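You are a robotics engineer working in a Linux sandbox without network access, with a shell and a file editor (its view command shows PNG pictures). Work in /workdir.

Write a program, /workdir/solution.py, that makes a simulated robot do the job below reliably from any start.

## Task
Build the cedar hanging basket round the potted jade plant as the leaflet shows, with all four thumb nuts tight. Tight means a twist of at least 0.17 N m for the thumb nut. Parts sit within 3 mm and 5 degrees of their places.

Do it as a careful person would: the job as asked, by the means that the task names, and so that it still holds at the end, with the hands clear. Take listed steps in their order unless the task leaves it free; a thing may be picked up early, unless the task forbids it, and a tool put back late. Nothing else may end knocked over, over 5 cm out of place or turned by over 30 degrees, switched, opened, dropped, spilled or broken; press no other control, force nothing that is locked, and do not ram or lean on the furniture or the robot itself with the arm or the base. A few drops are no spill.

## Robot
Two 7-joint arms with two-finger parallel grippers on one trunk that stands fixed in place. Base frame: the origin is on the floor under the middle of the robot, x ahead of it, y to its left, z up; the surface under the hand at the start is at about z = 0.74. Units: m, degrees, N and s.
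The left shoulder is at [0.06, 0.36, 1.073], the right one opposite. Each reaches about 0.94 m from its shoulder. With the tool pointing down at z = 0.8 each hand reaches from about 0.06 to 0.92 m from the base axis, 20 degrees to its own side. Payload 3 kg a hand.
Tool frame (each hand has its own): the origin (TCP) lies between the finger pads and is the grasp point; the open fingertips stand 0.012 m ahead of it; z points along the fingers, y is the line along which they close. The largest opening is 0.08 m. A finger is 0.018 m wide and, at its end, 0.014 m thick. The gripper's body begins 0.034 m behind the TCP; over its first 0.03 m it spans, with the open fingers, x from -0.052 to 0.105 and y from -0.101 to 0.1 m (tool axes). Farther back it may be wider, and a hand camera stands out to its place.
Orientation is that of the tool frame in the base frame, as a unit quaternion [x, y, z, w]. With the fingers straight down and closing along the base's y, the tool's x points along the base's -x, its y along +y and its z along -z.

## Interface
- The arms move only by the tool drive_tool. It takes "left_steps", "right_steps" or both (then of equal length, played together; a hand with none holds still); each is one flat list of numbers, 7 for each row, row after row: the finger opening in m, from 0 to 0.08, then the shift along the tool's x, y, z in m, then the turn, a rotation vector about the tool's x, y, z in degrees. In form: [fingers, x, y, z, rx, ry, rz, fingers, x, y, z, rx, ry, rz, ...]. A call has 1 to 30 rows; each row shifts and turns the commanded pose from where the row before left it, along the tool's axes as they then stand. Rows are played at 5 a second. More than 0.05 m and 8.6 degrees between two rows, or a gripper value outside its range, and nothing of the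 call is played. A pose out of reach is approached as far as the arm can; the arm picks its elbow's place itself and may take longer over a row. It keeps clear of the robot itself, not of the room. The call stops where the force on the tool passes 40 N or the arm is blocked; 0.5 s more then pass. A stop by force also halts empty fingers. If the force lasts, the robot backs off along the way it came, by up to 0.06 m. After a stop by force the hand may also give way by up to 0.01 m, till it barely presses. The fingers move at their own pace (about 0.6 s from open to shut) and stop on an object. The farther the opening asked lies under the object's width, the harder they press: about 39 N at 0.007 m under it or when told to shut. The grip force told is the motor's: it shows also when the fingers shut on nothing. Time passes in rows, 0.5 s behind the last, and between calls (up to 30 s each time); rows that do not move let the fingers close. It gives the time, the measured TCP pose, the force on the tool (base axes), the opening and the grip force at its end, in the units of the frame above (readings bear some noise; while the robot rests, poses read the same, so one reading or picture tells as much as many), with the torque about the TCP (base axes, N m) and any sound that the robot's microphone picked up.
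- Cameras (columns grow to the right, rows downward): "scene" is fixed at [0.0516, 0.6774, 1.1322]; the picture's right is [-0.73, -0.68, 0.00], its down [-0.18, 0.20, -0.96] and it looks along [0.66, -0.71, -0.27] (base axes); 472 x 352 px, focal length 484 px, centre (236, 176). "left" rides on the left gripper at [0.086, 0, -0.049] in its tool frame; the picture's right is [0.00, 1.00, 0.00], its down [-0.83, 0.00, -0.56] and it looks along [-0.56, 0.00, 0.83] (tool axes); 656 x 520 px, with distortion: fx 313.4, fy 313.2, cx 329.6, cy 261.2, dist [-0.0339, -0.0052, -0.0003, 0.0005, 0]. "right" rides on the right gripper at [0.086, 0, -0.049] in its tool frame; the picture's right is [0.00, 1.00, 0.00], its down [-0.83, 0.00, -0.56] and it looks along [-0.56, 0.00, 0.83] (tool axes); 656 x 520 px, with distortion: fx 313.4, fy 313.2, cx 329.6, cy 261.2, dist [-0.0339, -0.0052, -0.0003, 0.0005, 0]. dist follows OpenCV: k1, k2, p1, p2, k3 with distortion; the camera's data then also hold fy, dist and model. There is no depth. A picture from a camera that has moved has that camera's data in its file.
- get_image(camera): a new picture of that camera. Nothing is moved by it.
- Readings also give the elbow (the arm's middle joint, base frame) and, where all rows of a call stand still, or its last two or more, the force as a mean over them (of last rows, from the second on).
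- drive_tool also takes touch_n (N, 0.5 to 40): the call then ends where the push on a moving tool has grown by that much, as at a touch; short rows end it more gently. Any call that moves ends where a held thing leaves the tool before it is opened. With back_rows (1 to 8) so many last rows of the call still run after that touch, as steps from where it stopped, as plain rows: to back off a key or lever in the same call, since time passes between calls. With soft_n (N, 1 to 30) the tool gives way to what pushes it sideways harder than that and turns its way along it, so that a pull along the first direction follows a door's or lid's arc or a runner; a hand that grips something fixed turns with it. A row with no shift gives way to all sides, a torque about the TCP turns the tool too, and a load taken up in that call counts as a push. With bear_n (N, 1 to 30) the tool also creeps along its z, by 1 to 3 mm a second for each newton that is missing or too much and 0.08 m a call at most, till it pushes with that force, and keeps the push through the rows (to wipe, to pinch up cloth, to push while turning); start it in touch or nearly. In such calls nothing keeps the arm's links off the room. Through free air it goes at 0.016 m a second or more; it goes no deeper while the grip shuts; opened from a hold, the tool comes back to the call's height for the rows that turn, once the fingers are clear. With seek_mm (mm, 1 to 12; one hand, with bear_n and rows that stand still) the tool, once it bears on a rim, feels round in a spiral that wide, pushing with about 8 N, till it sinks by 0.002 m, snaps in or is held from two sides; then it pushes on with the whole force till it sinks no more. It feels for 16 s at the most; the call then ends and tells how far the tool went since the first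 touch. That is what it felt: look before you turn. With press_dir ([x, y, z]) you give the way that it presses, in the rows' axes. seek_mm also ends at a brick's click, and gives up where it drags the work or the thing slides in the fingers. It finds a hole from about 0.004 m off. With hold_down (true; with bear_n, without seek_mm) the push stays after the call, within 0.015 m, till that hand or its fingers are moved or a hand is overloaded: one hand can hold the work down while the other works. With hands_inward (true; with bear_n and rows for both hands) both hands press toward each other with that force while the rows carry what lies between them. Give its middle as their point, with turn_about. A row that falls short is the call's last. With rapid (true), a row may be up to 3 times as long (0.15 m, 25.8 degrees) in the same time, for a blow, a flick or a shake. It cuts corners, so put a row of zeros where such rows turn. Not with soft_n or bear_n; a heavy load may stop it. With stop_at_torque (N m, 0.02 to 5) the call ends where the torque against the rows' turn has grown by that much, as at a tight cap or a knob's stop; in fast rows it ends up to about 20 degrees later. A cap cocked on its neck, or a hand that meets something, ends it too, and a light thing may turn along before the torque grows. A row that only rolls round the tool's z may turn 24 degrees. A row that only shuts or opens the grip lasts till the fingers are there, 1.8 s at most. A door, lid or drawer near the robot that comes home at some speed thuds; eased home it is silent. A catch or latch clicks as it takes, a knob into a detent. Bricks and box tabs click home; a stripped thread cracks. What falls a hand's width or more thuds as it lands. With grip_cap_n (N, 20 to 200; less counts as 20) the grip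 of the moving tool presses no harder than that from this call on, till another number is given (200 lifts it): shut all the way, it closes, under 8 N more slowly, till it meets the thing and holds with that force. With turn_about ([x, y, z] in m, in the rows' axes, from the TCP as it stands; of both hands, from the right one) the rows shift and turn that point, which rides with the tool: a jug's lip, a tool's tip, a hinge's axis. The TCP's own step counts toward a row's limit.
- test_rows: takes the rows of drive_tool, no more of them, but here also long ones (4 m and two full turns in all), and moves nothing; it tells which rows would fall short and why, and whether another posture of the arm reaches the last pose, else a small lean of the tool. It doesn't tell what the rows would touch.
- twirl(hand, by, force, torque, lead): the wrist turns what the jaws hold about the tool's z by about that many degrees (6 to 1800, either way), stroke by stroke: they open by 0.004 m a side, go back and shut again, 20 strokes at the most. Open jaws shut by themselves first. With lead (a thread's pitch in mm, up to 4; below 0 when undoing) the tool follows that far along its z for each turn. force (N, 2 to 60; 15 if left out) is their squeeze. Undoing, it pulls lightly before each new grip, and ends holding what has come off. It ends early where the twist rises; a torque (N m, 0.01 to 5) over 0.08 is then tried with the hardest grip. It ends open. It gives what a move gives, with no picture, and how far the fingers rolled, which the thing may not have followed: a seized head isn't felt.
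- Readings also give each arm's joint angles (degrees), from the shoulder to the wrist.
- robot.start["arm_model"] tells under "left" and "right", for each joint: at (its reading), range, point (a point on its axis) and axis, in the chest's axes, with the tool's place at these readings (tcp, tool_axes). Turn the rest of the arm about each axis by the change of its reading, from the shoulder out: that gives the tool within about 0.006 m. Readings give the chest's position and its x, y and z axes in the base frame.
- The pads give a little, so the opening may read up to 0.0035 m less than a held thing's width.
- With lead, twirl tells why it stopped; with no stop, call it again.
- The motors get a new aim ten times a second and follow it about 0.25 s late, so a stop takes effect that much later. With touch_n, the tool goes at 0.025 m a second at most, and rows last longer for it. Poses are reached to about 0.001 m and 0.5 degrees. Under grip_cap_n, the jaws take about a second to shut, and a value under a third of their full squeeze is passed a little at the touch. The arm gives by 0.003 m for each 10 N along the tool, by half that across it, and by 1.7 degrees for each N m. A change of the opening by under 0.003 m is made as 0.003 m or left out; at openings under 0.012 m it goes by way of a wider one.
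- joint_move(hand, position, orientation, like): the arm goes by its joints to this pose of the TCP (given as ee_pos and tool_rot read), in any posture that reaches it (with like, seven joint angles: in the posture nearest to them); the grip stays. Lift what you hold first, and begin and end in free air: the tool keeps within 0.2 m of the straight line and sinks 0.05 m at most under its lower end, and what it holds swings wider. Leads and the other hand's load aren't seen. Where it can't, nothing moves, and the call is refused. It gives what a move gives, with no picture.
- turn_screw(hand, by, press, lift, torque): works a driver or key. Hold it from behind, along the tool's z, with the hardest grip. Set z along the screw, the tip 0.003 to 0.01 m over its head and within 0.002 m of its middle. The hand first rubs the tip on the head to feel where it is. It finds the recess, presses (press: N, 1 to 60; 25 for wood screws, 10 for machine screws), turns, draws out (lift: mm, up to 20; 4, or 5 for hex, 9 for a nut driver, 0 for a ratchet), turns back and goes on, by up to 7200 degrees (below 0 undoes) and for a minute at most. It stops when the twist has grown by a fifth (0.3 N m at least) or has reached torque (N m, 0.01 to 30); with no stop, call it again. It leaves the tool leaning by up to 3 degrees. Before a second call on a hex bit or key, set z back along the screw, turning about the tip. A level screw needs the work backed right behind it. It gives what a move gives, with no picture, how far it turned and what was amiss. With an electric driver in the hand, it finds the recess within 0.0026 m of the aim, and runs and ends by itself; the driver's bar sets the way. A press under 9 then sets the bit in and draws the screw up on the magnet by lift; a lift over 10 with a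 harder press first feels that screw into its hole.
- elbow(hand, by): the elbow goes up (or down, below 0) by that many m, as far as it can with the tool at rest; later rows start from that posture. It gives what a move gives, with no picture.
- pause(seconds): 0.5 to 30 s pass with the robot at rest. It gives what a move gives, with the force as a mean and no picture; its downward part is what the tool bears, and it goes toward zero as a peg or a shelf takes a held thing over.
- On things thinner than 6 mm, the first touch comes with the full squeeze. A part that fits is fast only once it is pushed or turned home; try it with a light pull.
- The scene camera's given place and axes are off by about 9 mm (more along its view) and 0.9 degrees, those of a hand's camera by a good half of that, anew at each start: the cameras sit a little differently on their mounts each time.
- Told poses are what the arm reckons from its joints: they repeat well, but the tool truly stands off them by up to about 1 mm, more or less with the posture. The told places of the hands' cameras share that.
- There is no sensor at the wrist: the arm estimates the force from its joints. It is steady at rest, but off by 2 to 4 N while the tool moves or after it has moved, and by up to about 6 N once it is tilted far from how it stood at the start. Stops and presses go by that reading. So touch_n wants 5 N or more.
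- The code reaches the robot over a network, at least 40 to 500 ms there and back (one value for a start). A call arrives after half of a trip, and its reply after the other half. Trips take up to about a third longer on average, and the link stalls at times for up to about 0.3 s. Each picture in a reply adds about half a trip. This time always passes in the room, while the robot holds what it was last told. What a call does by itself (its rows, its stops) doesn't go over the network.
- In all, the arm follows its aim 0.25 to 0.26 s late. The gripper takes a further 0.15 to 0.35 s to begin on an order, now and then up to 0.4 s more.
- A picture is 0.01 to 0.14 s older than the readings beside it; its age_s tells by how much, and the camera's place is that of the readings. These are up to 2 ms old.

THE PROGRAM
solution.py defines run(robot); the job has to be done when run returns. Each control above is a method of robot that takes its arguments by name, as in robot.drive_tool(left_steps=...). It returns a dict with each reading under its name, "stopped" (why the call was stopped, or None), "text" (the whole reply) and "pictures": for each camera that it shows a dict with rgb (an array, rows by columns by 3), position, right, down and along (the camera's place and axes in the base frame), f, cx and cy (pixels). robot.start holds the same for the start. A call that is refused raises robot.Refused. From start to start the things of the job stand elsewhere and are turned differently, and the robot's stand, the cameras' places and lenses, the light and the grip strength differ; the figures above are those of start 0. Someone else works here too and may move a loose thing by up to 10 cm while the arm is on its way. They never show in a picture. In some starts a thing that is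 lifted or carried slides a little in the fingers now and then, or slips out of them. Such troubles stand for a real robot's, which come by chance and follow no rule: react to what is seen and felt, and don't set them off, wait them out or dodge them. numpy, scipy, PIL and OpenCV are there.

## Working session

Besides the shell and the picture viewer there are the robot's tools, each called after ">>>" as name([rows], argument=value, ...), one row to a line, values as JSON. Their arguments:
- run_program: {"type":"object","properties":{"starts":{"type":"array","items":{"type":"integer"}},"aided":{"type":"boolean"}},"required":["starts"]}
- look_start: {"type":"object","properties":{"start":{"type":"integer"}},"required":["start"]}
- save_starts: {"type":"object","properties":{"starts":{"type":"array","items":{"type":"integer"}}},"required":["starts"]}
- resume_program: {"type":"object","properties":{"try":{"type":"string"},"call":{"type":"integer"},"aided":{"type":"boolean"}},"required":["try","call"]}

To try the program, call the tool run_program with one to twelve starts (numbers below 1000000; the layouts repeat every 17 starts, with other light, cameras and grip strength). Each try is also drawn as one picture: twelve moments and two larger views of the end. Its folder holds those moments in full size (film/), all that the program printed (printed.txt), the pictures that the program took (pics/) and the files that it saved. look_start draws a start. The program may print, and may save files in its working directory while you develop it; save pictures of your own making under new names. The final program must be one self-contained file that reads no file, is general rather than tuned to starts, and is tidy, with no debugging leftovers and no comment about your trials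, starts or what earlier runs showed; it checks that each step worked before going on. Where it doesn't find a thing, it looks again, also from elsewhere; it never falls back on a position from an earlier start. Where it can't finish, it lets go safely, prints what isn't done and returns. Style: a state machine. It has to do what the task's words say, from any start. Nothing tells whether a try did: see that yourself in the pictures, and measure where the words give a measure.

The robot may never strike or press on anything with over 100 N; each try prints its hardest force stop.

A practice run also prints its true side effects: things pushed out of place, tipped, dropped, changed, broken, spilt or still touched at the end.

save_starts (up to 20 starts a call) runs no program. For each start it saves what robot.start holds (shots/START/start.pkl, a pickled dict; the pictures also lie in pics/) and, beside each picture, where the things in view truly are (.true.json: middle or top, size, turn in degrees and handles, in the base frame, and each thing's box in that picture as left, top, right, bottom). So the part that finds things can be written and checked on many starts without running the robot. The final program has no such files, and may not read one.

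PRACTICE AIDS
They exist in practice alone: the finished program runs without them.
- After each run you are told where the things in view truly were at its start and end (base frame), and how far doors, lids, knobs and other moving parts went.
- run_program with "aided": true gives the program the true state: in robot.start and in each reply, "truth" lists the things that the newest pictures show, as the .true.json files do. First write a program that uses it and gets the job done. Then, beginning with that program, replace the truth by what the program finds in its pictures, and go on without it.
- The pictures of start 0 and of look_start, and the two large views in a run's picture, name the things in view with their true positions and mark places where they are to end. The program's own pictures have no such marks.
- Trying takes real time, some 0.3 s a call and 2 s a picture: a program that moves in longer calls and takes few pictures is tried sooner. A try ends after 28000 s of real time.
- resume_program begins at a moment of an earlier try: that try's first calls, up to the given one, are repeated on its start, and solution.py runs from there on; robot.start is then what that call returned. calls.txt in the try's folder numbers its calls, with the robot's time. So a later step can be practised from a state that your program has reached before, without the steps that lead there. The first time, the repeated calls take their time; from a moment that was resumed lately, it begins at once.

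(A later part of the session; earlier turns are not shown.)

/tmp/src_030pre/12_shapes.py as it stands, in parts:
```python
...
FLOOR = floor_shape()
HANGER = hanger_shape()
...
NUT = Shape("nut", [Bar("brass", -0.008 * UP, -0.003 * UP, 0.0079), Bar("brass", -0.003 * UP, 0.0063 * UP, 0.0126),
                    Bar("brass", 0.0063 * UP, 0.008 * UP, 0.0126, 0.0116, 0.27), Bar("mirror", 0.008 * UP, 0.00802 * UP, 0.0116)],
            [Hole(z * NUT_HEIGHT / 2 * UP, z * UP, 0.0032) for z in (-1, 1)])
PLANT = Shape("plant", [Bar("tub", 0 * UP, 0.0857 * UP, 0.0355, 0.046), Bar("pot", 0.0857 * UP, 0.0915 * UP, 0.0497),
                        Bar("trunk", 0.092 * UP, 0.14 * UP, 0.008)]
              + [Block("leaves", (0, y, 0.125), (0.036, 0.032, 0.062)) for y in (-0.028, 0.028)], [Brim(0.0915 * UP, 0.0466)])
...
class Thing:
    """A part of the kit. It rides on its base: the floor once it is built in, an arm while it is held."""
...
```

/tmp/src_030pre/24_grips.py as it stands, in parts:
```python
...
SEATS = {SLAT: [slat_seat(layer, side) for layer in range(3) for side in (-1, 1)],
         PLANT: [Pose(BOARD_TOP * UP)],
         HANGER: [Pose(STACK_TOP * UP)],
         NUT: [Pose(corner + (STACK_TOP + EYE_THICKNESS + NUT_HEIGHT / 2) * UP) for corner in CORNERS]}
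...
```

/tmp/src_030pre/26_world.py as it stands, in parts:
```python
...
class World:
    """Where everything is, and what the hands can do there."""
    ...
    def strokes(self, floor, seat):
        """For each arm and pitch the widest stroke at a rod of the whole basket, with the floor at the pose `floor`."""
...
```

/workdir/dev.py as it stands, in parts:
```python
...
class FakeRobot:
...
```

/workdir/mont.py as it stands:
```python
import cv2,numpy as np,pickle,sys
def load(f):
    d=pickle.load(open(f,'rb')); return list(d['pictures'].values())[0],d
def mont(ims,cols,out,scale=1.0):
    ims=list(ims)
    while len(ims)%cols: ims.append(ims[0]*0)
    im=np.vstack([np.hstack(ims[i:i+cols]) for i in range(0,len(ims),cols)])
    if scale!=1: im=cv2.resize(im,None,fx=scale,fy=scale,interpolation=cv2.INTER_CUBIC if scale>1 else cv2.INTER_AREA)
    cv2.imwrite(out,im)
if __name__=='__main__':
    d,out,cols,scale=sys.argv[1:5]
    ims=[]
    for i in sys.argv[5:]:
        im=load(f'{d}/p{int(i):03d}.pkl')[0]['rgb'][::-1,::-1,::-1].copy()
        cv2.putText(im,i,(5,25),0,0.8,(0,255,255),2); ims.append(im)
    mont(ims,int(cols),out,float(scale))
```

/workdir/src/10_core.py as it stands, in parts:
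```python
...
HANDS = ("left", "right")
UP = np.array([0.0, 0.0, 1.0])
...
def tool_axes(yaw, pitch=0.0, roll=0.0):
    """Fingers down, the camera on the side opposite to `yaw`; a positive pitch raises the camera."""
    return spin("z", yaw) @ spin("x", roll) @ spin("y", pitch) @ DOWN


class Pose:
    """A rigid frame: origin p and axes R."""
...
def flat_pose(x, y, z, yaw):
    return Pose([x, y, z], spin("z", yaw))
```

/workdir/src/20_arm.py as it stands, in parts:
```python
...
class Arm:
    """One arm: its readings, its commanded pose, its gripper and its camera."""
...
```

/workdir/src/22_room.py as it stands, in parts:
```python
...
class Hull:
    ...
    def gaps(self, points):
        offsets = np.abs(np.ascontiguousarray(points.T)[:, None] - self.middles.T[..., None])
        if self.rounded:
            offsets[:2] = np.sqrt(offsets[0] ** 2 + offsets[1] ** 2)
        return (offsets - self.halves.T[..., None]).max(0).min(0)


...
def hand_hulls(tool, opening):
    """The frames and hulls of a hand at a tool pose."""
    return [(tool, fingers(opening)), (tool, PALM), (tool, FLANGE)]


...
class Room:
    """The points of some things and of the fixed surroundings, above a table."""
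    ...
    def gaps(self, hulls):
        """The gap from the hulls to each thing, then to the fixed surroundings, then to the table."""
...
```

View /workdir/v/m.png

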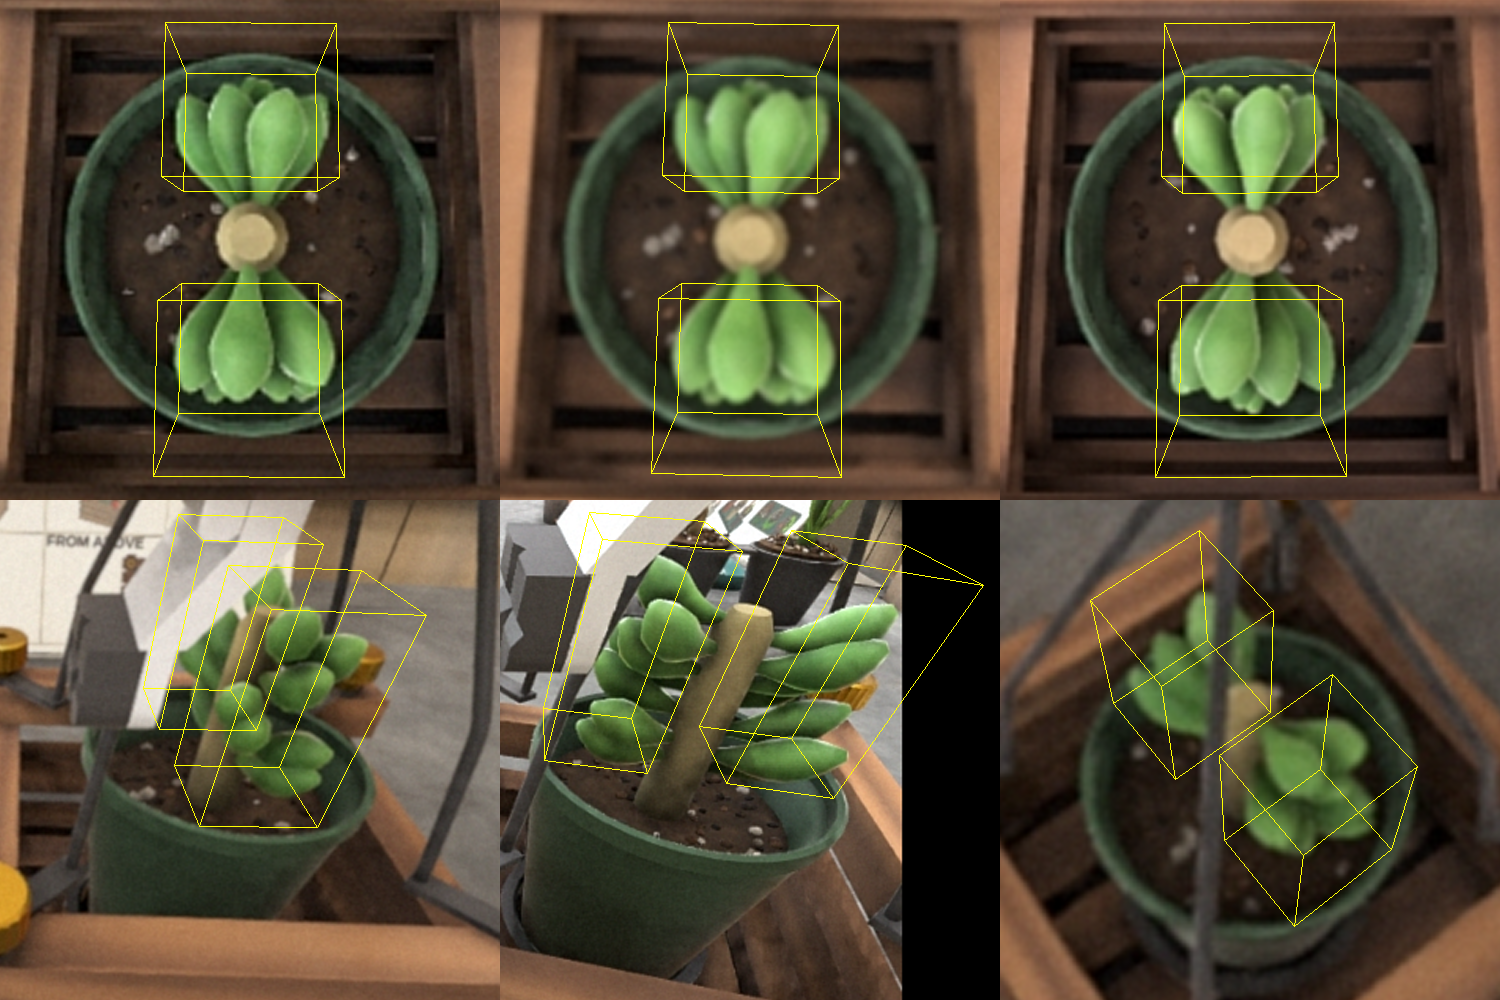

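```bash
cd /workdir; cat > t_site5.py <<'E'
from dev import *
R=FakeRobot(0); arms=[Arm(R,h) for h in HANDS]
W=World(arms,0.74,[Thing(FLOOR,flat_pose(.5,0,.74,0))],None,np.empty((0,3)))
for f in ((0.57,-0.06,-90),):
    F=flat_pose(f[0],f[1],.74,f[2]); print(f)
    room=Room([Thing(s,F@SEATS[s][0]) for s in (PLANT,HANGER)],np.empty((0,3)),0.74)
    for seat in SEATS[NUT]:
        for s in W.strokes(F,seat):
            if s.width>70:
                c=[]
                for yaw in np.linspace(s.low,s.high,9):
                    tool=Pose(F(seat.p)+0.009*UP,tool_axes(yaw,s.pitch))
                    c.append(room.gaps(hand_hulls(tool,0.035)[1:])[:2]+0.003)
                print("  ",F(seat.p)[:2],s.arm.name,s.pitch,"%.0f %.0f"%(s.low,s.high),*np.round(1000*np.array(c)).astype(int).T)
E
python3 t_site5.py; sed -n 1051,1114p runs/029_start11/log.txt | cut -c1-150
```

```text
(0.57, -0.06, -90)
   [0.65 0.02] left -26 -175 -90 [29 29 25 30 32 33 32 30 27] [18 17 20 22 23 21 18 16 20]
   [0.49 0.02] left -10 -110 10 [11 23 21 23 23 18 24 23  3] [ 5 10 11  6  9  8  5 12  9]
   [0.49 0.02] left -20 -115 10 [ 8 28 25 30 30 26 24 28  8] [ 6 14 15 15 17 17 15 16 14]
   [0.49 0.02] left -26 -115 10 [10 28 30 32 32 30 27 29 11] [ 9 18 17 19 22 22 18 18 18]
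   [ 0.49 -0.14] right -10 -10 110 [ 3 23 24 18 23 23 21 23 11] [ 9 12  5  8  9  6 11 10  5]
   [ 0.49 -0.14] right -20 -10 115 [ 8 28 24 26 30 30 25 28  8] [14 16 15 17 17 15 15 14  6]
   [ 0.49 -0.14] right -26 -15 115 [ 6 25 28 29 32 33 30 27 10] [16 19 18 22 23 19 16 18  9]
 1256.0 TIGHTEN [0.4924 0.0212 0.8474]
 1261.6     . 537 r [ 0.542  -0.4992  1.1409] yaw 0.0 tilt 0.0 F [-1.4  1.2  1.9] Tz 0.04 w 0.0348 g0 q [ -3 -11 -12 120  -2  70 -14] el -0.01   
 1265.7     . 538 l [0.4904 0.0205 0.9182] yaw -51.5 tilt 10.3 F [ 1.6 -1.9  0.1] Tz -0.03 w 0.035 g0 q [ 29  10   9 135   2  26 -16] el 0.01   
 1265.7   look 148 left
 1265.7       fit nut [148] 0.90/79 by [-0.4  0.2  0.5] [0. 0. 0.] ERR [ 1.  -0.5 -1.1] yaw -9.6 tilt 0.0/0
 1265.7       fit nut [148] 0.90/79 by [-0.2  0.2  0.3] [0. 0. 0.] ERR [ 0.9 -0.3 -0.9] yaw -9.6 tilt 0.0/0
 1270.5     . 540 l [0.492  0.0214 0.8573] yaw -51.5 tilt 9.8 F [ 0.8 -2.9  2. ] Tz 0.07 w 0.035 g0 q [ 30  18   8 134   0  18 -15] el 0.01   
 1270.5   look 149 left
 1270.5       fit nut [149] 0.68/71 by [-0.1 -0.2  0.3] [ 0.  0. -0.] ERR [ 0.8 -0.6 -0.5] yaw -9.7 tilt 0.0/0
 1270.5       fit nut [148, 149] 0.78/150 by [-0.4  0.6  0.3] [ 0.  0. -0.] ERR [ 0.4  0.  -0.2] yaw -9.7 tilt 0.0/0
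 1274.5     . 542 l [0.4914 0.0223 0.8514] yaw 8.6 tilt 9.8 F [-0.4 -3.   0.8] Tz 0.07 w 0.0238 g40 q [ 55  20 -15 132  -6  22  54] el -0.02   
 1279.4     . 543 l [0.4915 0.0224 0.851 ] yaw -111.4 tilt 9.9 F [ 0.8 -1.3 -0.7] Tz -0.02 w 0.0238 g40 q [  9  22  27 130   0  28 -77] el 0.05   
 1285.3     . 544 l [0.492  0.0226 0.8527] yaw 8.6 tilt 9.9 F [-0.5 -2.1  2.6] Tz 0.05 w 0.0238 g40 q [ 54  20 -15 132  -6  22  54] el -0.02   
 1289.4     . 545 l [0.4911 0.022  0.8522] yaw -111.6 tilt 9.9 F [ 0.2 -5.3  3.4] Tz -0.01 w 0.0238 g40 q [  8  22  27 130  -1  28 -77] el 0.05   
 1295.4     . 546 l [0.4915 0.023  0.8509] yaw 8.7 tilt 9.9 F [ 0.5 -1.9  0.7] Tz 0.04 w 0.0238 g40 q [ 54  20 -15 133  -6  22  54] el -0.02   
 1300.4     . 547 l [0.4912 0.0229 0.8506] yaw -111.4 tilt 10.2 F [ 0.4 -3.8  1.9] Tz 0.00 w 0.0238 g40 q [  8  22  27 130   0  28 -78] el 0.05   
 1306.5     . 548 l [0.4912 0.0231 0.8526] yaw 8.7 tilt 9.7 F [ 1.5 -0.6  1.6] Tz 0.08 w 0.0238 g40 q [ 54  20 -15 132  -6  22  54] el -0.02   
 1310.7     . 549 l [0.4914 0.023  0.8522] yaw -111.4 tilt 10.0 F [ 1.8 -1.8  0.5] Tz -0.01 w 0.0238 g40 q [  6  23  29 130  -2  28 -76] el 0.05   
 1316.5     . 550 l [0.4918 0.0228 0.8513] yaw 8.4 tilt 10.0 F [ 1.9 -2.3 -1.2] Tz 0.05 w 0.0238 g39 q [ 55  20 -16 133  -6  22  54] el -0.02   
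 1321.4     . 551 l [0.4915 0.0225 0.8512] yaw -111.2 tilt 10.0 F [ 1.8 -3.2  0.3] Tz -0.10 w 0.0238 g40 q [  7  23  28 130  -2  28 -76] el 0.05   
 1327.6     . 552 l [0.4912 0.0228 0.8531] yaw 8.8 tilt 9.8 F [ 1.1 -1.4  1.4] Tz -0.03 w 0.0238 g40 q [ 53  19 -14 133  -7  22  55] el -0.02   
 1331.8     . 553 l [0.4908 0.0224 0.8527] yaw -111.6 tilt 10.1 F [-0.9 -0.8  4.3] Tz -0.05 w 0.0238 g40 q [  8  22  28 130  -1  28 -77] el 0.05   
 1337.7     . 554 l [0.4914 0.0228 0.8518] yaw 8.6 tilt 10.0 F [ 1.5 -1.6  0.5] Tz 0.08 w 0.0238 g40 q [ 54  20 -15 132  -7  22  55] el -0.02   
 1341.8     . 555 l [0.4912 0.0225 0.8514] yaw -111.3 tilt 10.0 F [0.6 0.4 0.2] Tz 0.01 w 0.0238 g40 q [  8  22  28 130  -1  28 -77] el 0.05   
 1347.4     . 556 l [0.4916 0.0231 0.8516] yaw 8.7 tilt 10.1 F [ 0.  -2.1  0.1] Tz 0.10 w 0.0238 g40 q [ 54  20 -15 132  -7  22  55] el -0.02   
 1351.5     . 557 l [0.4914 0.0227 0.8513] yaw -111.4 tilt 10.2 F [ 1.6 -1.2  1.6] Tz -0.03 w 0.0238 g40 q [  7  23  28 130  -1  28 -77] el 0.05   
 1357.2     . 558 l [0.4911 0.0229 0.8514] yaw 8.8 tilt 9.7 F [ 0.7 -0.2 -0.7] Tz 0.09 w 0.0238 g40 q [ 54  20 -14 132  -7  22  55] el -0.02   
 1362.0     . 559 l [0.4912 0.0224 0.8509] yaw -111.2 tilt 9.9 F [ 1.  -1.3 -0.5] Tz 0.11 w 0.0238 g40 q [  8  22  28 130  -1  28 -76] el 0.05   
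 1368.4     . 560 l [0.4919 0.0224 0.8529] yaw 8.6 tilt 10.1 F [ 1.8 -4.   2.2] Tz -0.01 w 0.0238 g40 q [ 54  20 -14 132  -7  22  55] el -0.02   
 1372.5     . 561 l [0.4904 0.0228 0.8525] yaw -111.4 tilt 10.1 F [-2.  -2.4  2.9] Tz -0.01 w 0.0238 g40 q [  7  22  29 130  -1  28 -77] el 0.05   
 1378.1     . 562 l [0.4914 0.0232 0.8515] yaw 8.6 tilt 10.0 F [ 1.1 -2.6  0.8] Tz -0.07 w 0.0238 g40 q [ 54  20 -14 133  -7  22  55] el -0.02   
 1382.2     . 563 l [0.4913 0.0228 0.8511] yaw -111.4 tilt 10.0 F [-1.8 -0.9  0.9] Tz -0.11 w 0.0238 g40 q [  7  23  28 130  -1  28 -77] el 0.05   
 1387.9     . 564 l [0.4915 0.0233 0.8515] yaw 8.6 tilt 10.0 F [ 0.7 -2.3 -0.3] Tz 0.12 w 0.0238 g40 q [ 54  20 -15 133  -7  22  55] el -0.02   
 1392.1     . 565 l [0.4911 0.0228 0.8511] yaw -111.6 tilt 10.0 F [ 1.1 -1.   0.5] Tz 0.00 w 0.0238 g40 q [  7  23  28 130  -1  28 -77] el 0.05   
 1397.3     . 566 l [0.4914 0.0234 0.8513] yaw 8.7 tilt 10.1 F [ 2.3 -0.9  0.7] Tz 0.01 w 0.0238 g40 q [ 54  20 -15 133  -7  22  55] el -0.02   
 1401.5     . 567 l [0.4913 0.023  0.851 ] yaw -111.5 tilt 10.1 F [-0.7 -1.1  0.6] Tz 0.02 w 0.0238 g40 q [  7  23  28 130  -1  28 -77] el 0.05   
 1407.0     . 568 l [0.4914 0.023  0.851 ] yaw 8.6 tilt 9.8 F [ 0.7 -1.3 -0.1] Tz 0.02 w 0.0238 g40 q [ 54  20 -15 132  -7  22  55] el -0.02   
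 1411.8     . 569 l [0.4915 0.0229 0.8507] yaw -111.2 tilt 10.0 F [ 0.9 -1.4 -3.7] Tz -0.02 w 0.0238 g40 q [  6  23  30 130  -3  28 -76] el 0.05   
 1418.2     . 570 l [0.4917 0.0226 0.8526] yaw 8.6 tilt 9.9 F [ 1.7 -1.6  2.7] Tz 0.01 w 0.0238 g40 q [ 54  20 -15 132  -6  22  55] el -0.02   
 1422.7     . 571 l [0.4908 0.022  0.8519] yaw -111.4 tilt 10.0 F [-1.9 -0.6  3.3] Tz 0.00 w 0.0238 g40 q [  6  23  29 130  -2  28 -76] el 0.05   
 1428.3     . 572 l [0.4919 0.0228 0.8515] yaw 8.4 tilt 10.0 F [ 1.8 -0.1  0.6] Tz 0.11 w 0.0238 g40 q [ 53  20 -14 132  -8  22  56] el -0.02   
 1432.4     . 573 l [0.4914 0.0229 0.8511] yaw -111.4 tilt 10.2 F [ 0.8 -2.8 -0.5] Tz -0.01 w 0.0238 g40 q [  7  23  29 130  -2  28 -76] el 0.05   
 1437.7     . 574 l [0.4916 0.023  0.8518] yaw 8.4 tilt 10.2 F [1.1 0.8 0.9] Tz 0.06 w 0.0238 g41 q [ 53  20 -14 133  -8  22  56] el -0.02   
 1441.9     . 575 l [0.4909 0.0225 0.8516] yaw -111.6 tilt 10.2 F [ 0.9 -1.5  0.2] Tz -0.03 w 0.0238 g40 q [  6  23  29 130  -2  28 -76] el 0.05   
 1447.2     . 576 l [0.4913 0.0226 0.8516] yaw 8.8 tilt 10.1 F [ 1.2 -2.8  0. ] Tz 0.05 w 0.0238 g40 q [ 53  20 -14 132  -8  22  56] el -0.02   
 1452.0     . 577 l [0.4913 0.0222 0.8514] yaw -36.4 tilt 10.0 F [ 0.2 -3.2 -1.1] Tz 0.06 w 0.0238 g40 q [ 34  19   4 135  -4  17   5] el 0.01   
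 1455.9     . 578 l [0.4918 0.0228 0.8514] yaw 8.7 tilt 9.8 F [ 0.4 -2.4  1.4] Tz 0.07 w 0.024 g40 q [ 52  20 -13 132  -8  22  56] el -0.02   
 1460.7     . 579 l [0.4918 0.0222 0.8512] yaw -36.3 tilt 10.0 F [ 0.9 -3.1  0.1] Tz 0.02 w 0.024 g40 q [ 33  19   4 134  -4  17   5] el 0.01   
 1464.6     . 580 l [0.4919 0.023  0.8518] yaw 8.4 tilt 9.8 F [ 0.8 -1.4  0.3] Tz -0.05 w 0.0238 g40 q [ 53  20 -14 132  -7  22  55] el -0.02   
 1470.5     . 581 l [0.4917 0.0224 0.8515] yaw -36.3 tilt 9.8 F [ 0.2 -2.2  0.7] Tz 0.23 w 0.0235 g40 q [ 35  19   3 134  -4  17   5] el 0.01   
 1474.1     . 582 l [0.4912 0.0229 0.8515] yaw 8.8 tilt 9.9 F [0.1 0.4 0.5] Tz 0.10 w 0.024 g40 q [ 53  20 -14 133  -7  22  55] el -0.02   
 1478.2     . 583 l [0.4909 0.0228 0.8517] yaw -13.9 tilt 10.1 F [0.1 0.  1.2] Tz -0.09 w 0.0235 g40 q [ 45  19  -6 134  -7  18  31] el -0.01 STOP sto
 1481.1     . 584 l [0.4912 0.0223 0.8516] yaw 9.1 tilt 10.1 F [ 2.3 -3.  -0.8] Tz 0.16 w 0.024 g40 q [ 53  20 -14 132  -8  22  57] el -0.02   
 1486.6     . 585 l [0.4917 0.0226 0.8516] yaw -32.7 tilt 9.7 F [ 1.5  0.  -0.3] Tz -0.08 w 0.0238 g40 q [ 36  19   2 134  -5  17  10] el 0.01 STOP st
 1490.3     . 586 l [0.4916 0.0223 0.8516] yaw 8.7 tilt 9.9 F [ 3.8 -3.5 -0.4] Tz -0.08 w 0.024 g40 q [ 52  20 -13 132  -8  22  56] el -0.02   
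 1492.0     . 587 l [0.4916 0.0223 0.8516] yaw -0.2 tilt 9.9 F [ 0.6 -1.2 -0.9] Tz -0.10 w 0.0235 g40 q [ 49  19 -10 133  -8  21  47] el -0.01 STOP st
 1493.9     . 588 l [0.4914 0.0224 0.8715] yaw 0.3 tilt 9.9 F [ 0.5 -1.7 -2. ] Tz -0.03 w 0.0346 g0 q [ 50  16 -11 133  -8  23  47] el -0.01   
 1495.7     . 589 l [0.4914 0.0224 0.9116] yaw 0.3 tilt 9.9 F [ 0.8 -2.2  0. ] Tz -0.03 w 0.0346 g0 q [ 50  11 -11 133  -9  29  47] el -0.01   
 1495.7   look 150 left
 1495.7       fit floor [150] 0.64/171 by [-0.2 -0.1  0.7] [ 0.   0.  -0.8] ERR [-0.   0.9  0.7] yaw -0.2 tilt 0.0/0
 1495.7       fit floor [150] 0.52/82 by [ 0.  -0.8 -0.1] [0. 0. 0.] ERR [0.  0.1 0.6] yaw -0.2 tilt 0.0/0
 1495.7       fit nut [150] 0.91/77 by [ 0.9  0.  -1. ] [-0.8 -0.7 -0. ] ERR [ 1.1  0.1 -0.9] yaw -18.2 tilt 1.1/0
 1495.7       fit nut [150] 0.91/77 by [ 0.4 -0.  -0.4] [-0.3 -0.6  0. ] ERR [ 1.5  0.1 -1.3] yaw -18.2 tilt 1.7/0
 1495.7 STATE nuts call 590
```

```bash
cd /workdir; grep -H TROUBLE runs/029*/log.txt runs/026*/log.txt | cut -c6-200; for d in runs/029*; do echo $d lifts $(grep -c "BUILD_IN\|START_NUT\|PERFORM .* \(BUILD\|CARRY\)" $d/log.txt); done; cat lg.sh
```

```text
029_start0/log.txt:  124.4 TROUBLE the right hand was stopped: stopped in row 6 (right hand): the held thing left the tool; the commanded pose is now the measured one | site:2174 perform:1849 set
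029_start0/log.txt:  421.1 TROUBLE the left hand was stopped: stopped in row 8 (left hand): the held thing left the tool; the commanded pose is now the measured one | slats:2186 build:2182 build_
029_start0/log.txt:  620.5 TROUBLE the slat has slid in the hand | slats:2186 build:2182 build_in:1939 take:1814 watch:1770
029_start0/log.txt:  726.9 TROUBLE the left hand was stopped: stopped in row 5 (left hand): the held thing left the tool; the commanded pose is now the measured one | slats:2186 build:2182 build_
029_start0/log.txt:  848.0 TROUBLE the slat is not where it should be | upright:2167 perform:1848 take:1807 reach_for:1796 locate:1745
029_start0/log.txt: 1111.2 TROUBLE the nut has slid in the hand | nuts:2201 start_nut:1992 line_up:1896 watch:1770
029_start0/log.txt: 1218.6 TROUBLE the nut has slid in the hand | nuts:2201 start_nut:1992 line_up:1896 watch:1770
029_start10/log.txt:  234.2 TROUBLE the left hand was stopped: stopped in row 18 (left hand): the held thing left the tool; the commanded pose is now the measured one | slats:2186 build:2182 buil
029_start10/log.txt:  317.4 TROUBLE not found: slat | survey:2152
029_start10/log.txt:  402.6 TROUBLE not found: slat | survey:2152
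029_start10/log.txt:  555.0 TROUBLE the left hand was stopped: stopped in row 7 (left hand): the held thing left the tool; the commanded pose is now the measured one | slats:2186 build:2182 build
029_start10/log.txt:  629.7 TROUBLE not found: slat | survey:2152
029_start10/log.txt:  715.2 TROUBLE not found: slat | survey:2152
029_start10/log.txt:  799.2 TROUBLE not found: slat | survey:2152
029_start11/log.txt:  201.1 TROUBLE the left hand was stopped: stopped in row 9 (left hand): the held thing left the tool; the commanded pose is now the measured one | site:2174 perform:1849 set_
029_start15/log.txt: 1457.6 TROUBLE the nut is not where it should be | nuts:2198 tighten:2012 reach_for:1796 locate:1745
029_start8/log.txt:  510.7 TROUBLE no way to take the slat | slats:2186 build:2181 toward:1526
029_start9/log.txt:  123.3 TROUBLE the nut is not where it should be | site:2174 perform:1848 take:1807 reach_for:1796 locate:1745
029_start9/log.txt:  268.7 TROUBLE the left hand was stopped: stopped in row 6 (left hand): the held thing left the tool; the commanded pose is now the measured one | site:2174 perform:1849 set_d
029_start9/log.txt:  494.4 TROUBLE the slat has slid in the hand | slats:2186 build:2182 build_in:1942 <genexpr>:1942 lower:1927 watch:1770
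029_start9/log.txt: 1118.4 TROUBLE the nut has slid in the hand | nuts:2201 start_nut:1992 line_up:1896 watch:1770
026_start0/log.txt:  759.3 TROUBLE the floor is not where it should be | nuts:1969 start_nut:1770 line_up:1702 locate:1573
026_start0/log.txt:  847.5 TROUBLE not found: floor, slat, plant, hanger, nut | survey:1922
026_start0/log.txt:  920.8 TROUBLE not found: floor, slat, plant, hanger, nut | survey:1922
026_start0/log.txt:  995.9 TROUBLE not found: floor, slat, plant, hanger, nut | survey:1922
026_start0/log.txt: 1068.7 TROUBLE not found: floor, slat, plant, hanger, nut | survey:1922
026_start0/log.txt: 1148.9 TROUBLE not found: floor, slat, plant, hanger, nut | survey:1922
026_start0/log.txt: 1223.2 TROUBLE not found: floor, slat, plant, hanger, nut | survey:1922
026_start10/log.txt:  326.9 TROUBLE the slat stuck above its seat | slats:1954 build:1950 build_in:1732
026_start10/log.txt:  882.9 TROUBLE the left hand was stopped: stopped in row 3 (left hand): the arm was blocked (forearm on something outside); the commanded pose is now the measured one | nuts:
026_start10/log.txt: 1005.7 TROUBLE the left hand was stopped: stopped in row 2 (left hand): the arm was blocked (forearm on something outside); the commanded pose is now the measured one | nuts:
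026_start10/log.txt: 1442.7 TROUBLE the left hand was stopped: stopped in row 7 (left hand): the arm was blocked (forearm on something outside); the commanded pose is now the measured one | nuts:
026_start10/log.txt: 1560.3 TROUBLE the left hand was stopped: stopped in row 3 (left hand): the arm was blocked (forearm on something outside); the commanded pose is now the measured one | nuts:
026_start10/log.txt: 1678.3 TROUBLE the left hand was stopped: stopped in row 2 (left hand): the arm was blocked (forearm on something outside); the commanded pose is now the measured one | nuts:
026_start10/log.txt: 1800.9 TROUBLE the left hand was stopped: stopped in row 2 (left hand): the arm was blocked (forearm on something outside); the commanded pose is now the measured one | nuts:
026_start11/log.txt: 1417.1 TROUBLE the floor is not where it should be | nuts:1969 start_nut:1770 line_up:1702 locate:1573
026_start11/log.txt: 1534.7 TROUBLE the left hand fell short | nuts:1969 start_nut:1770 line_up:1700 go:994
026_start11/log.txt: 1539.4 TROUBLE the left hand was stopped: stopped in row 4 (left hand): the arm was blocked (forearm on something outside); the commanded pose is now the measured one | recov
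026_start11/log.txt: 1660.7 TROUBLE the floor is not where it should be | nuts:1969 start_nut:1770 line_up:1702 locate:1573
026_start11/log.txt: 1781.7 TROUBLE the floor is not where it should be | nuts:1969 start_nut:1770 line_up:1702 locate:1573
026_start11/log.txt: 1905.0 TROUBLE the floor is not where it should be | nuts:1969 start_nut:1770 line_up:1702 locate:1573
026_start11/log.txt: 2028.1 TROUBLE the floor is not where it should be | nuts:1969 start_nut:1770 line_up:1702 locate:1573
026_start9/log.txt:  147.0 TROUBLE the left hand was stopped: stopped in row 7 (left hand): the held thing left the tool; the commanded pose is now the measured one | site:1942 perform:1657 set_d
026_start9/log.txt:  281.9 TROUBLE the right hand was stopped: stopped in row 7 (right hand): the held thing left the tool; the commanded pose is now the measured one | site:1942 perform:1656 tak
026_start9/log.txt:  289.8 TROUBLE the right hand was stopped: stopped in row 14 (right hand): the arm was blocked; the commanded pose is now the measured one | survey:1913 look_round:1901 travel
026_start9/log.txt:  291.5 TROUBLE the right hand was stopped: stopped in row 2 (right hand): the arm was blocked (forearm on something outside); the commanded pose is now the measured one | surv
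026_start9/log.txt:  293.4 TROUBLE the right hand was stopped: stopped in row 2 (right hand): the arm was blocked; the commanded pose is now the measured one | survey:1913 look_round:1901 travel:
026_start9/log.txt:  295.3 TROUBLE the right hand was stopped: stopped in row 3 (right hand): the arm was blocked; the commanded pose is now the measured one | survey:1913 look_round:1901 travel:
026_start9/log.txt:  679.4 TROUBLE the way to the hanger is not free | hanger:1960 build:1950 build_in:1720 take:1617 reach_for:1600
runs/029_start0 lifts 21
runs/029_start10 lifts 6
runs/029_start11 lifts 16
runs/029_start15 lifts 17
runs/029_start8 lifts 19
runs/029_start9 lifts 20
#!/bin/bash
# lg.sh RUN [from-time to-time] [-v]: condensed log
d=$(ls -d runs/$1 runs/$1* 2>/dev/null | head -1); a=${2:-0}; b=${3:-99999}
if [ "$4" == "-v" ]; then awk -v a=$a -v b=$b '$1>=a && $1<=b' $d/log.txt | cut -c1-210; 
elif [ "$4" == "-f" ]; then awk -v a=$a -v b=$b '$1>=a && $1<=b' $d/log.txt | awk '!($2=="." && $0 !~ /STOP/) && $2!="look"' | sed 's/  */ /g' | cut -c1-210;
else awk -v a=$a -v b=$b '$1>=a && $1<=b' $d/log.txt | grep -E "TROUBLE|PERFORM|BUILD_IN|START_NUT|TIGHTEN|STOP|END|STATE (survey|recover|check)|-> line" | sed 's/  */ /g' | cut -c1-230; fi
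```

```bash
cd /workdir; for f in runs/02[0-9]*/log.txt; do grep -n "^ *[0-9.]* *\. .*left the tool" $f | cut -d: -f1 | while read n; do echo "== $f"; head -$n $f | tac | awk '/PERFORM|BUILD_IN|START_NUT/{print; exit} / \. /{print}' | tac | sed 's/  */ /g' | awk '/PERFORM|BUILD_IN|START_NUT/{print substr($0,1,120); next} {a[n++]=$0} END{for(i=(n>4?n-4:0);i<n;i++){s=a[i]; sub(/ F \[.*Tz/," Tz",s); sub(/ q \[.*el /," el ",s); print substr(s,1,130)}}'; done; done
```

```text
== runs/026_start9/log.txt
 124.7 PERFORM left BUILD nut [ 0.5643 -0.0419 0.7483] yaw -0 -> [0.57 0.09 0.7483] yaw -0 open 0.035
 141.4 . 75 l [ 0.5647 -0.043 0.7567] yaw -120.3 tilt 9.9 Tz -0.15 w 0.0355 g0 el 0.05 
 142.9 . 77 l [ 0.5647 -0.043 0.7567] yaw -120.3 tilt 9.9 Tz -0.16 w 0.0239 g29 el 0.05 
 145.1 . 78 l [ 0.5643 -0.0425 0.7766] yaw -120.3 tilt 9.9 Tz -0.19 w 0.0239 g29 el 0.05 
 147.0 . 79 l [0.5686 0.0672 0.8362] yaw -119.9 tilt 10.0 Tz -0.13 w 0.0 g23 el 0.04 STOP stopped in row 7 (left hand): the held t
== runs/026_start9/log.txt
 261.1 PERFORM right BUILD nut [ 0.6143 -0.1039 0.7483] yaw -0 -> [ 0.72 -0.27 0.7483] yaw -0 open 0.035
 274.3 . 149 r [ 0.6144 -0.1037 0.8183] yaw 79.8 tilt 10.0 Tz -0.13 w 0.0351 g0 el 0.06 
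 278.7 . 151 r [ 0.6143 -0.104 0.7579] yaw 79.8 tilt 10.0 Tz -0.17 w 0.0351 g0 el 0.06 
 280.3 . 153 r [ 0.6143 -0.104 0.7579] yaw 80.3 tilt 10.0 Tz -0.19 w 0.0239 g29 el 0.06 
 281.9 . 154 r [ 0.6143 -0.1052 0.7773] yaw 80.2 tilt 10.1 Tz -0.11 w 0.0 g22 el 0.07 STOP stopped in row 7 (right hand): the held
== runs/029_start0/log.txt
 110.3 PERFORM right BUILD slat [0.529 0.0899 0.7493] yaw 94 -> [0.51 0.18 0.7493] yaw 94 open 0.032
 118.9 . 58 r [0.529 0.0862 0.7568] yaw 93.5 tilt 14.8 Tz -0.05 w 0.032 g0 el -0.03 
 120.3 . 60 r [0.529 0.0862 0.7567] yaw 93.5 tilt 14.8 Tz -0.04 w 0.0192 g39 el -0.03 
 122.5 . 61 r [0.5289 0.086 0.7764] yaw 93.5 tilt 14.8 Tz -0.12 w 0.0192 g39 el -0.03 
 124.4 . 63 r [0.5104 0.1765 0.7763] yaw 93.4 tilt 14.8 Tz -0.05 w 0.0 g30 el -0.03 STOP stopped in row 6 (right hand): the held t
== runs/029_start0/log.txt
 405.4 BUILD_IN left BUILD slat [0.718 0.1311 0.7493] yaw 91 -> [0.5149 0.0014 0.8214] yaw 175 open 0.032
 414.8 . 219 l [0.7173 0.1352 0.7562] yaw -88.7 tilt 15.3 Tz -0.06 w 0.0324 g0 el -0.02 
 416.5 . 221 l [0.7172 0.1352 0.7561] yaw -89.2 tilt 15.3 Tz -0.05 w 0.0192 g39 el -0.02 
 418.7 . 222 l [0.7176 0.1352 0.7756] yaw -89.2 tilt 15.3 Tz -0.23 w 0.0192 g39 el -0.02 
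 421.1 . 224 l [0.6732 0.0903 0.8958] yaw -71.1 tilt 15.3 Tz -0.07 w 0.0 g27 el -0.03 STOP stopped in row 8 (left hand): the held 
== runs/029_start0/log.txt
 700.9 BUILD_IN left BUILD slat [0.7812 0.1496 0.7493] yaw 92 -> [ 0.502 -0.1587 0.8213] yaw 175 open 0.032
 721.5 . 389 l [0.7808 0.1535 0.7559] yaw -88.4 tilt 14.8 Tz 0.00 w 0.032 g0 el 0.02 
 723.1 . 391 l [0.7808 0.1535 0.7559] yaw -88.4 tilt 14.8 Tz -0.01 w 0.0192 g39 el 0.02 
 725.3 . 392 l [0.7803 0.1533 0.7752] yaw -88.4 tilt 14.8 Tz -0.10 w 0.0192 g40 el 0.02 
 726.9 . 394 l [0.7806 0.1528 0.8969] yaw -88.3 tilt 15.0 Tz -0.07 w 0.0 g30 el 0.02 STOP stopped in row 5 (left hand): the held t
== runs/029_start10/log.txt
 213.9 BUILD_IN left BUILD slat [0.6712 0.1405 0.7493] yaw 87 -> [ 0.5094 -0.1388 0.7806] yaw -0 open 0.032
 226.3 . 116 l [0.6719 0.1449 0.7553] yaw -92.6 tilt 15.2 Tz 0.07 w 0.0196 g21 el 0.05 
 228.7 . 117 l [0.6722 0.145 0.7755] yaw -92.7 tilt 15.3 Tz -0.12 w 0.0196 g21 el 0.05 
 230.2 . 119 l [0.6722 0.145 0.7755] yaw -92.7 tilt 15.3 Tz -0.12 w 0.0196 g21 el 0.05 
 234.2 . 120 l [ 0.5086 -0.0582 0.8957] yaw 179.6 tilt 15.9 Tz -0.09 w 0.0 g16 el 0.08 STOP stopped in row 18 (left hand): the hel
== runs/029_start10/log.txt
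 539.0 BUILD_IN left BUILD slat [0.7319 0.1502 0.7493] yaw 87 -> [ 0.5906 -0.0578 0.8003] yaw 90 open 0.025
 546.5 . 266 l [0.7315 0.1543 0.8154] yaw -93.1 tilt 15.3 Tz -0.04 w 0.0247 g0 el -0.02 
 551.2 . 268 l [0.7327 0.1544 0.7557] yaw -93.1 tilt 14.9 Tz 0.01 w 0.0247 g0 el -0.01 
 553.1 . 270 l [0.7327 0.1544 0.7556] yaw -93.1 tilt 15.0 Tz 0.00 w 0.0194 g21 el -0.01 
 555.0 . 271 l [0.7324 0.1545 0.7759] yaw -93.1 tilt 14.9 Tz -0.15 w 0.0 g16 el -0.01 STOP stopped in row 7 (left hand): the held 
== runs/029_start11/log.txt
 178.3 PERFORM left CARRY slat [0.6049 0.043 0.7498] yaw 96 -> [0.6 0.24 0.7498] yaw 96 open 0.032
 195.0 . 96 l [0.601 0.0773 0.7568] yaw -84.3 tilt 15.1 Tz 0.00 w 0.0192 g40 el 0.04 
 197.3 . 97 l [0.6009 0.0771 0.7764] yaw -84.4 tilt 15.1 Tz -0.14 w 0.0192 g40 el 0.04 
 198.8 . 99 l [0.6009 0.0771 0.7764] yaw -84.4 tilt 15.1 Tz -0.15 w 0.0192 g40 el 0.04 
 201.1 . 100 l [0.5957 0.2753 0.7765] yaw -84.1 tilt 15.2 Tz -0.07 w 0.0 g29 el 0.03 STOP stopped in row 9 (left hand): the held t
== runs/029_start9/log.txt
 253.8 PERFORM left BUILD nut [ 0.6145 -0.1039 0.7486] yaw -0 -> [ 0.42 -0.21 0.7486] yaw -0 open 0.035
 263.0 . 138 l [ 0.6143 -0.1046 0.7575] yaw -79.9 tilt 10.0 Tz -0.04 w 0.0349 g0 el -0.01 
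 264.6 . 140 l [ 0.6142 -0.1046 0.7574] yaw -79.9 tilt 10.0 Tz -0.03 w 0.0237 g29 el -0.01 
 266.8 . 141 l [ 0.6149 -0.1048 0.7771] yaw -79.9 tilt 10.0 Tz -0.18 w 0.0237 g29 el -0.01 
 268.7 . 143 l [ 0.5071 -0.1625 0.7921] yaw -79.7 tilt 9.9 Tz -0.07 w 0.0 g23 el -0.01 STOP stopped in row 6 (left hand): the held
== runs/029_start9/log.txt
 465.6 BUILD_IN left BUILD slat [0.7279 0.1692 0.7506] yaw 85 -> [ 0.6293 -0.0403 0.7822] yaw 91 open 0.032
 484.4 . 260 l [ 0.5499 -0.0405 0.8783] yaw -89.6 tilt 15.6 Tz -0.05 w 0.0193 g29 el 0.01 
 487.1 . 262 l [ 0.6292 -0.0363 0.8666] yaw -89.2 tilt 15.7 Tz -0.08 w 0.0193 g29 el 0.00 
 490.2 . 264 l [ 0.6293 -0.036 0.8525] yaw -89.2 tilt 15.7 Tz 0.05 w 0.0193 g29 el 0.00 
 492.6 . 266 l [ 0.6296 -0.0362 0.8117] yaw -89.1 tilt 15.7 Tz 0.02 w 0.0 g20 el 0.00 STOP stopped in row 9 (left hand): the held 
```

```bash
cd /workdir; python3 dev.py 029_start10 4 0.55 42 43 44 45 46 47 48 49 54 55 56 57 58 59 50 53
```

```text
(no output)
```

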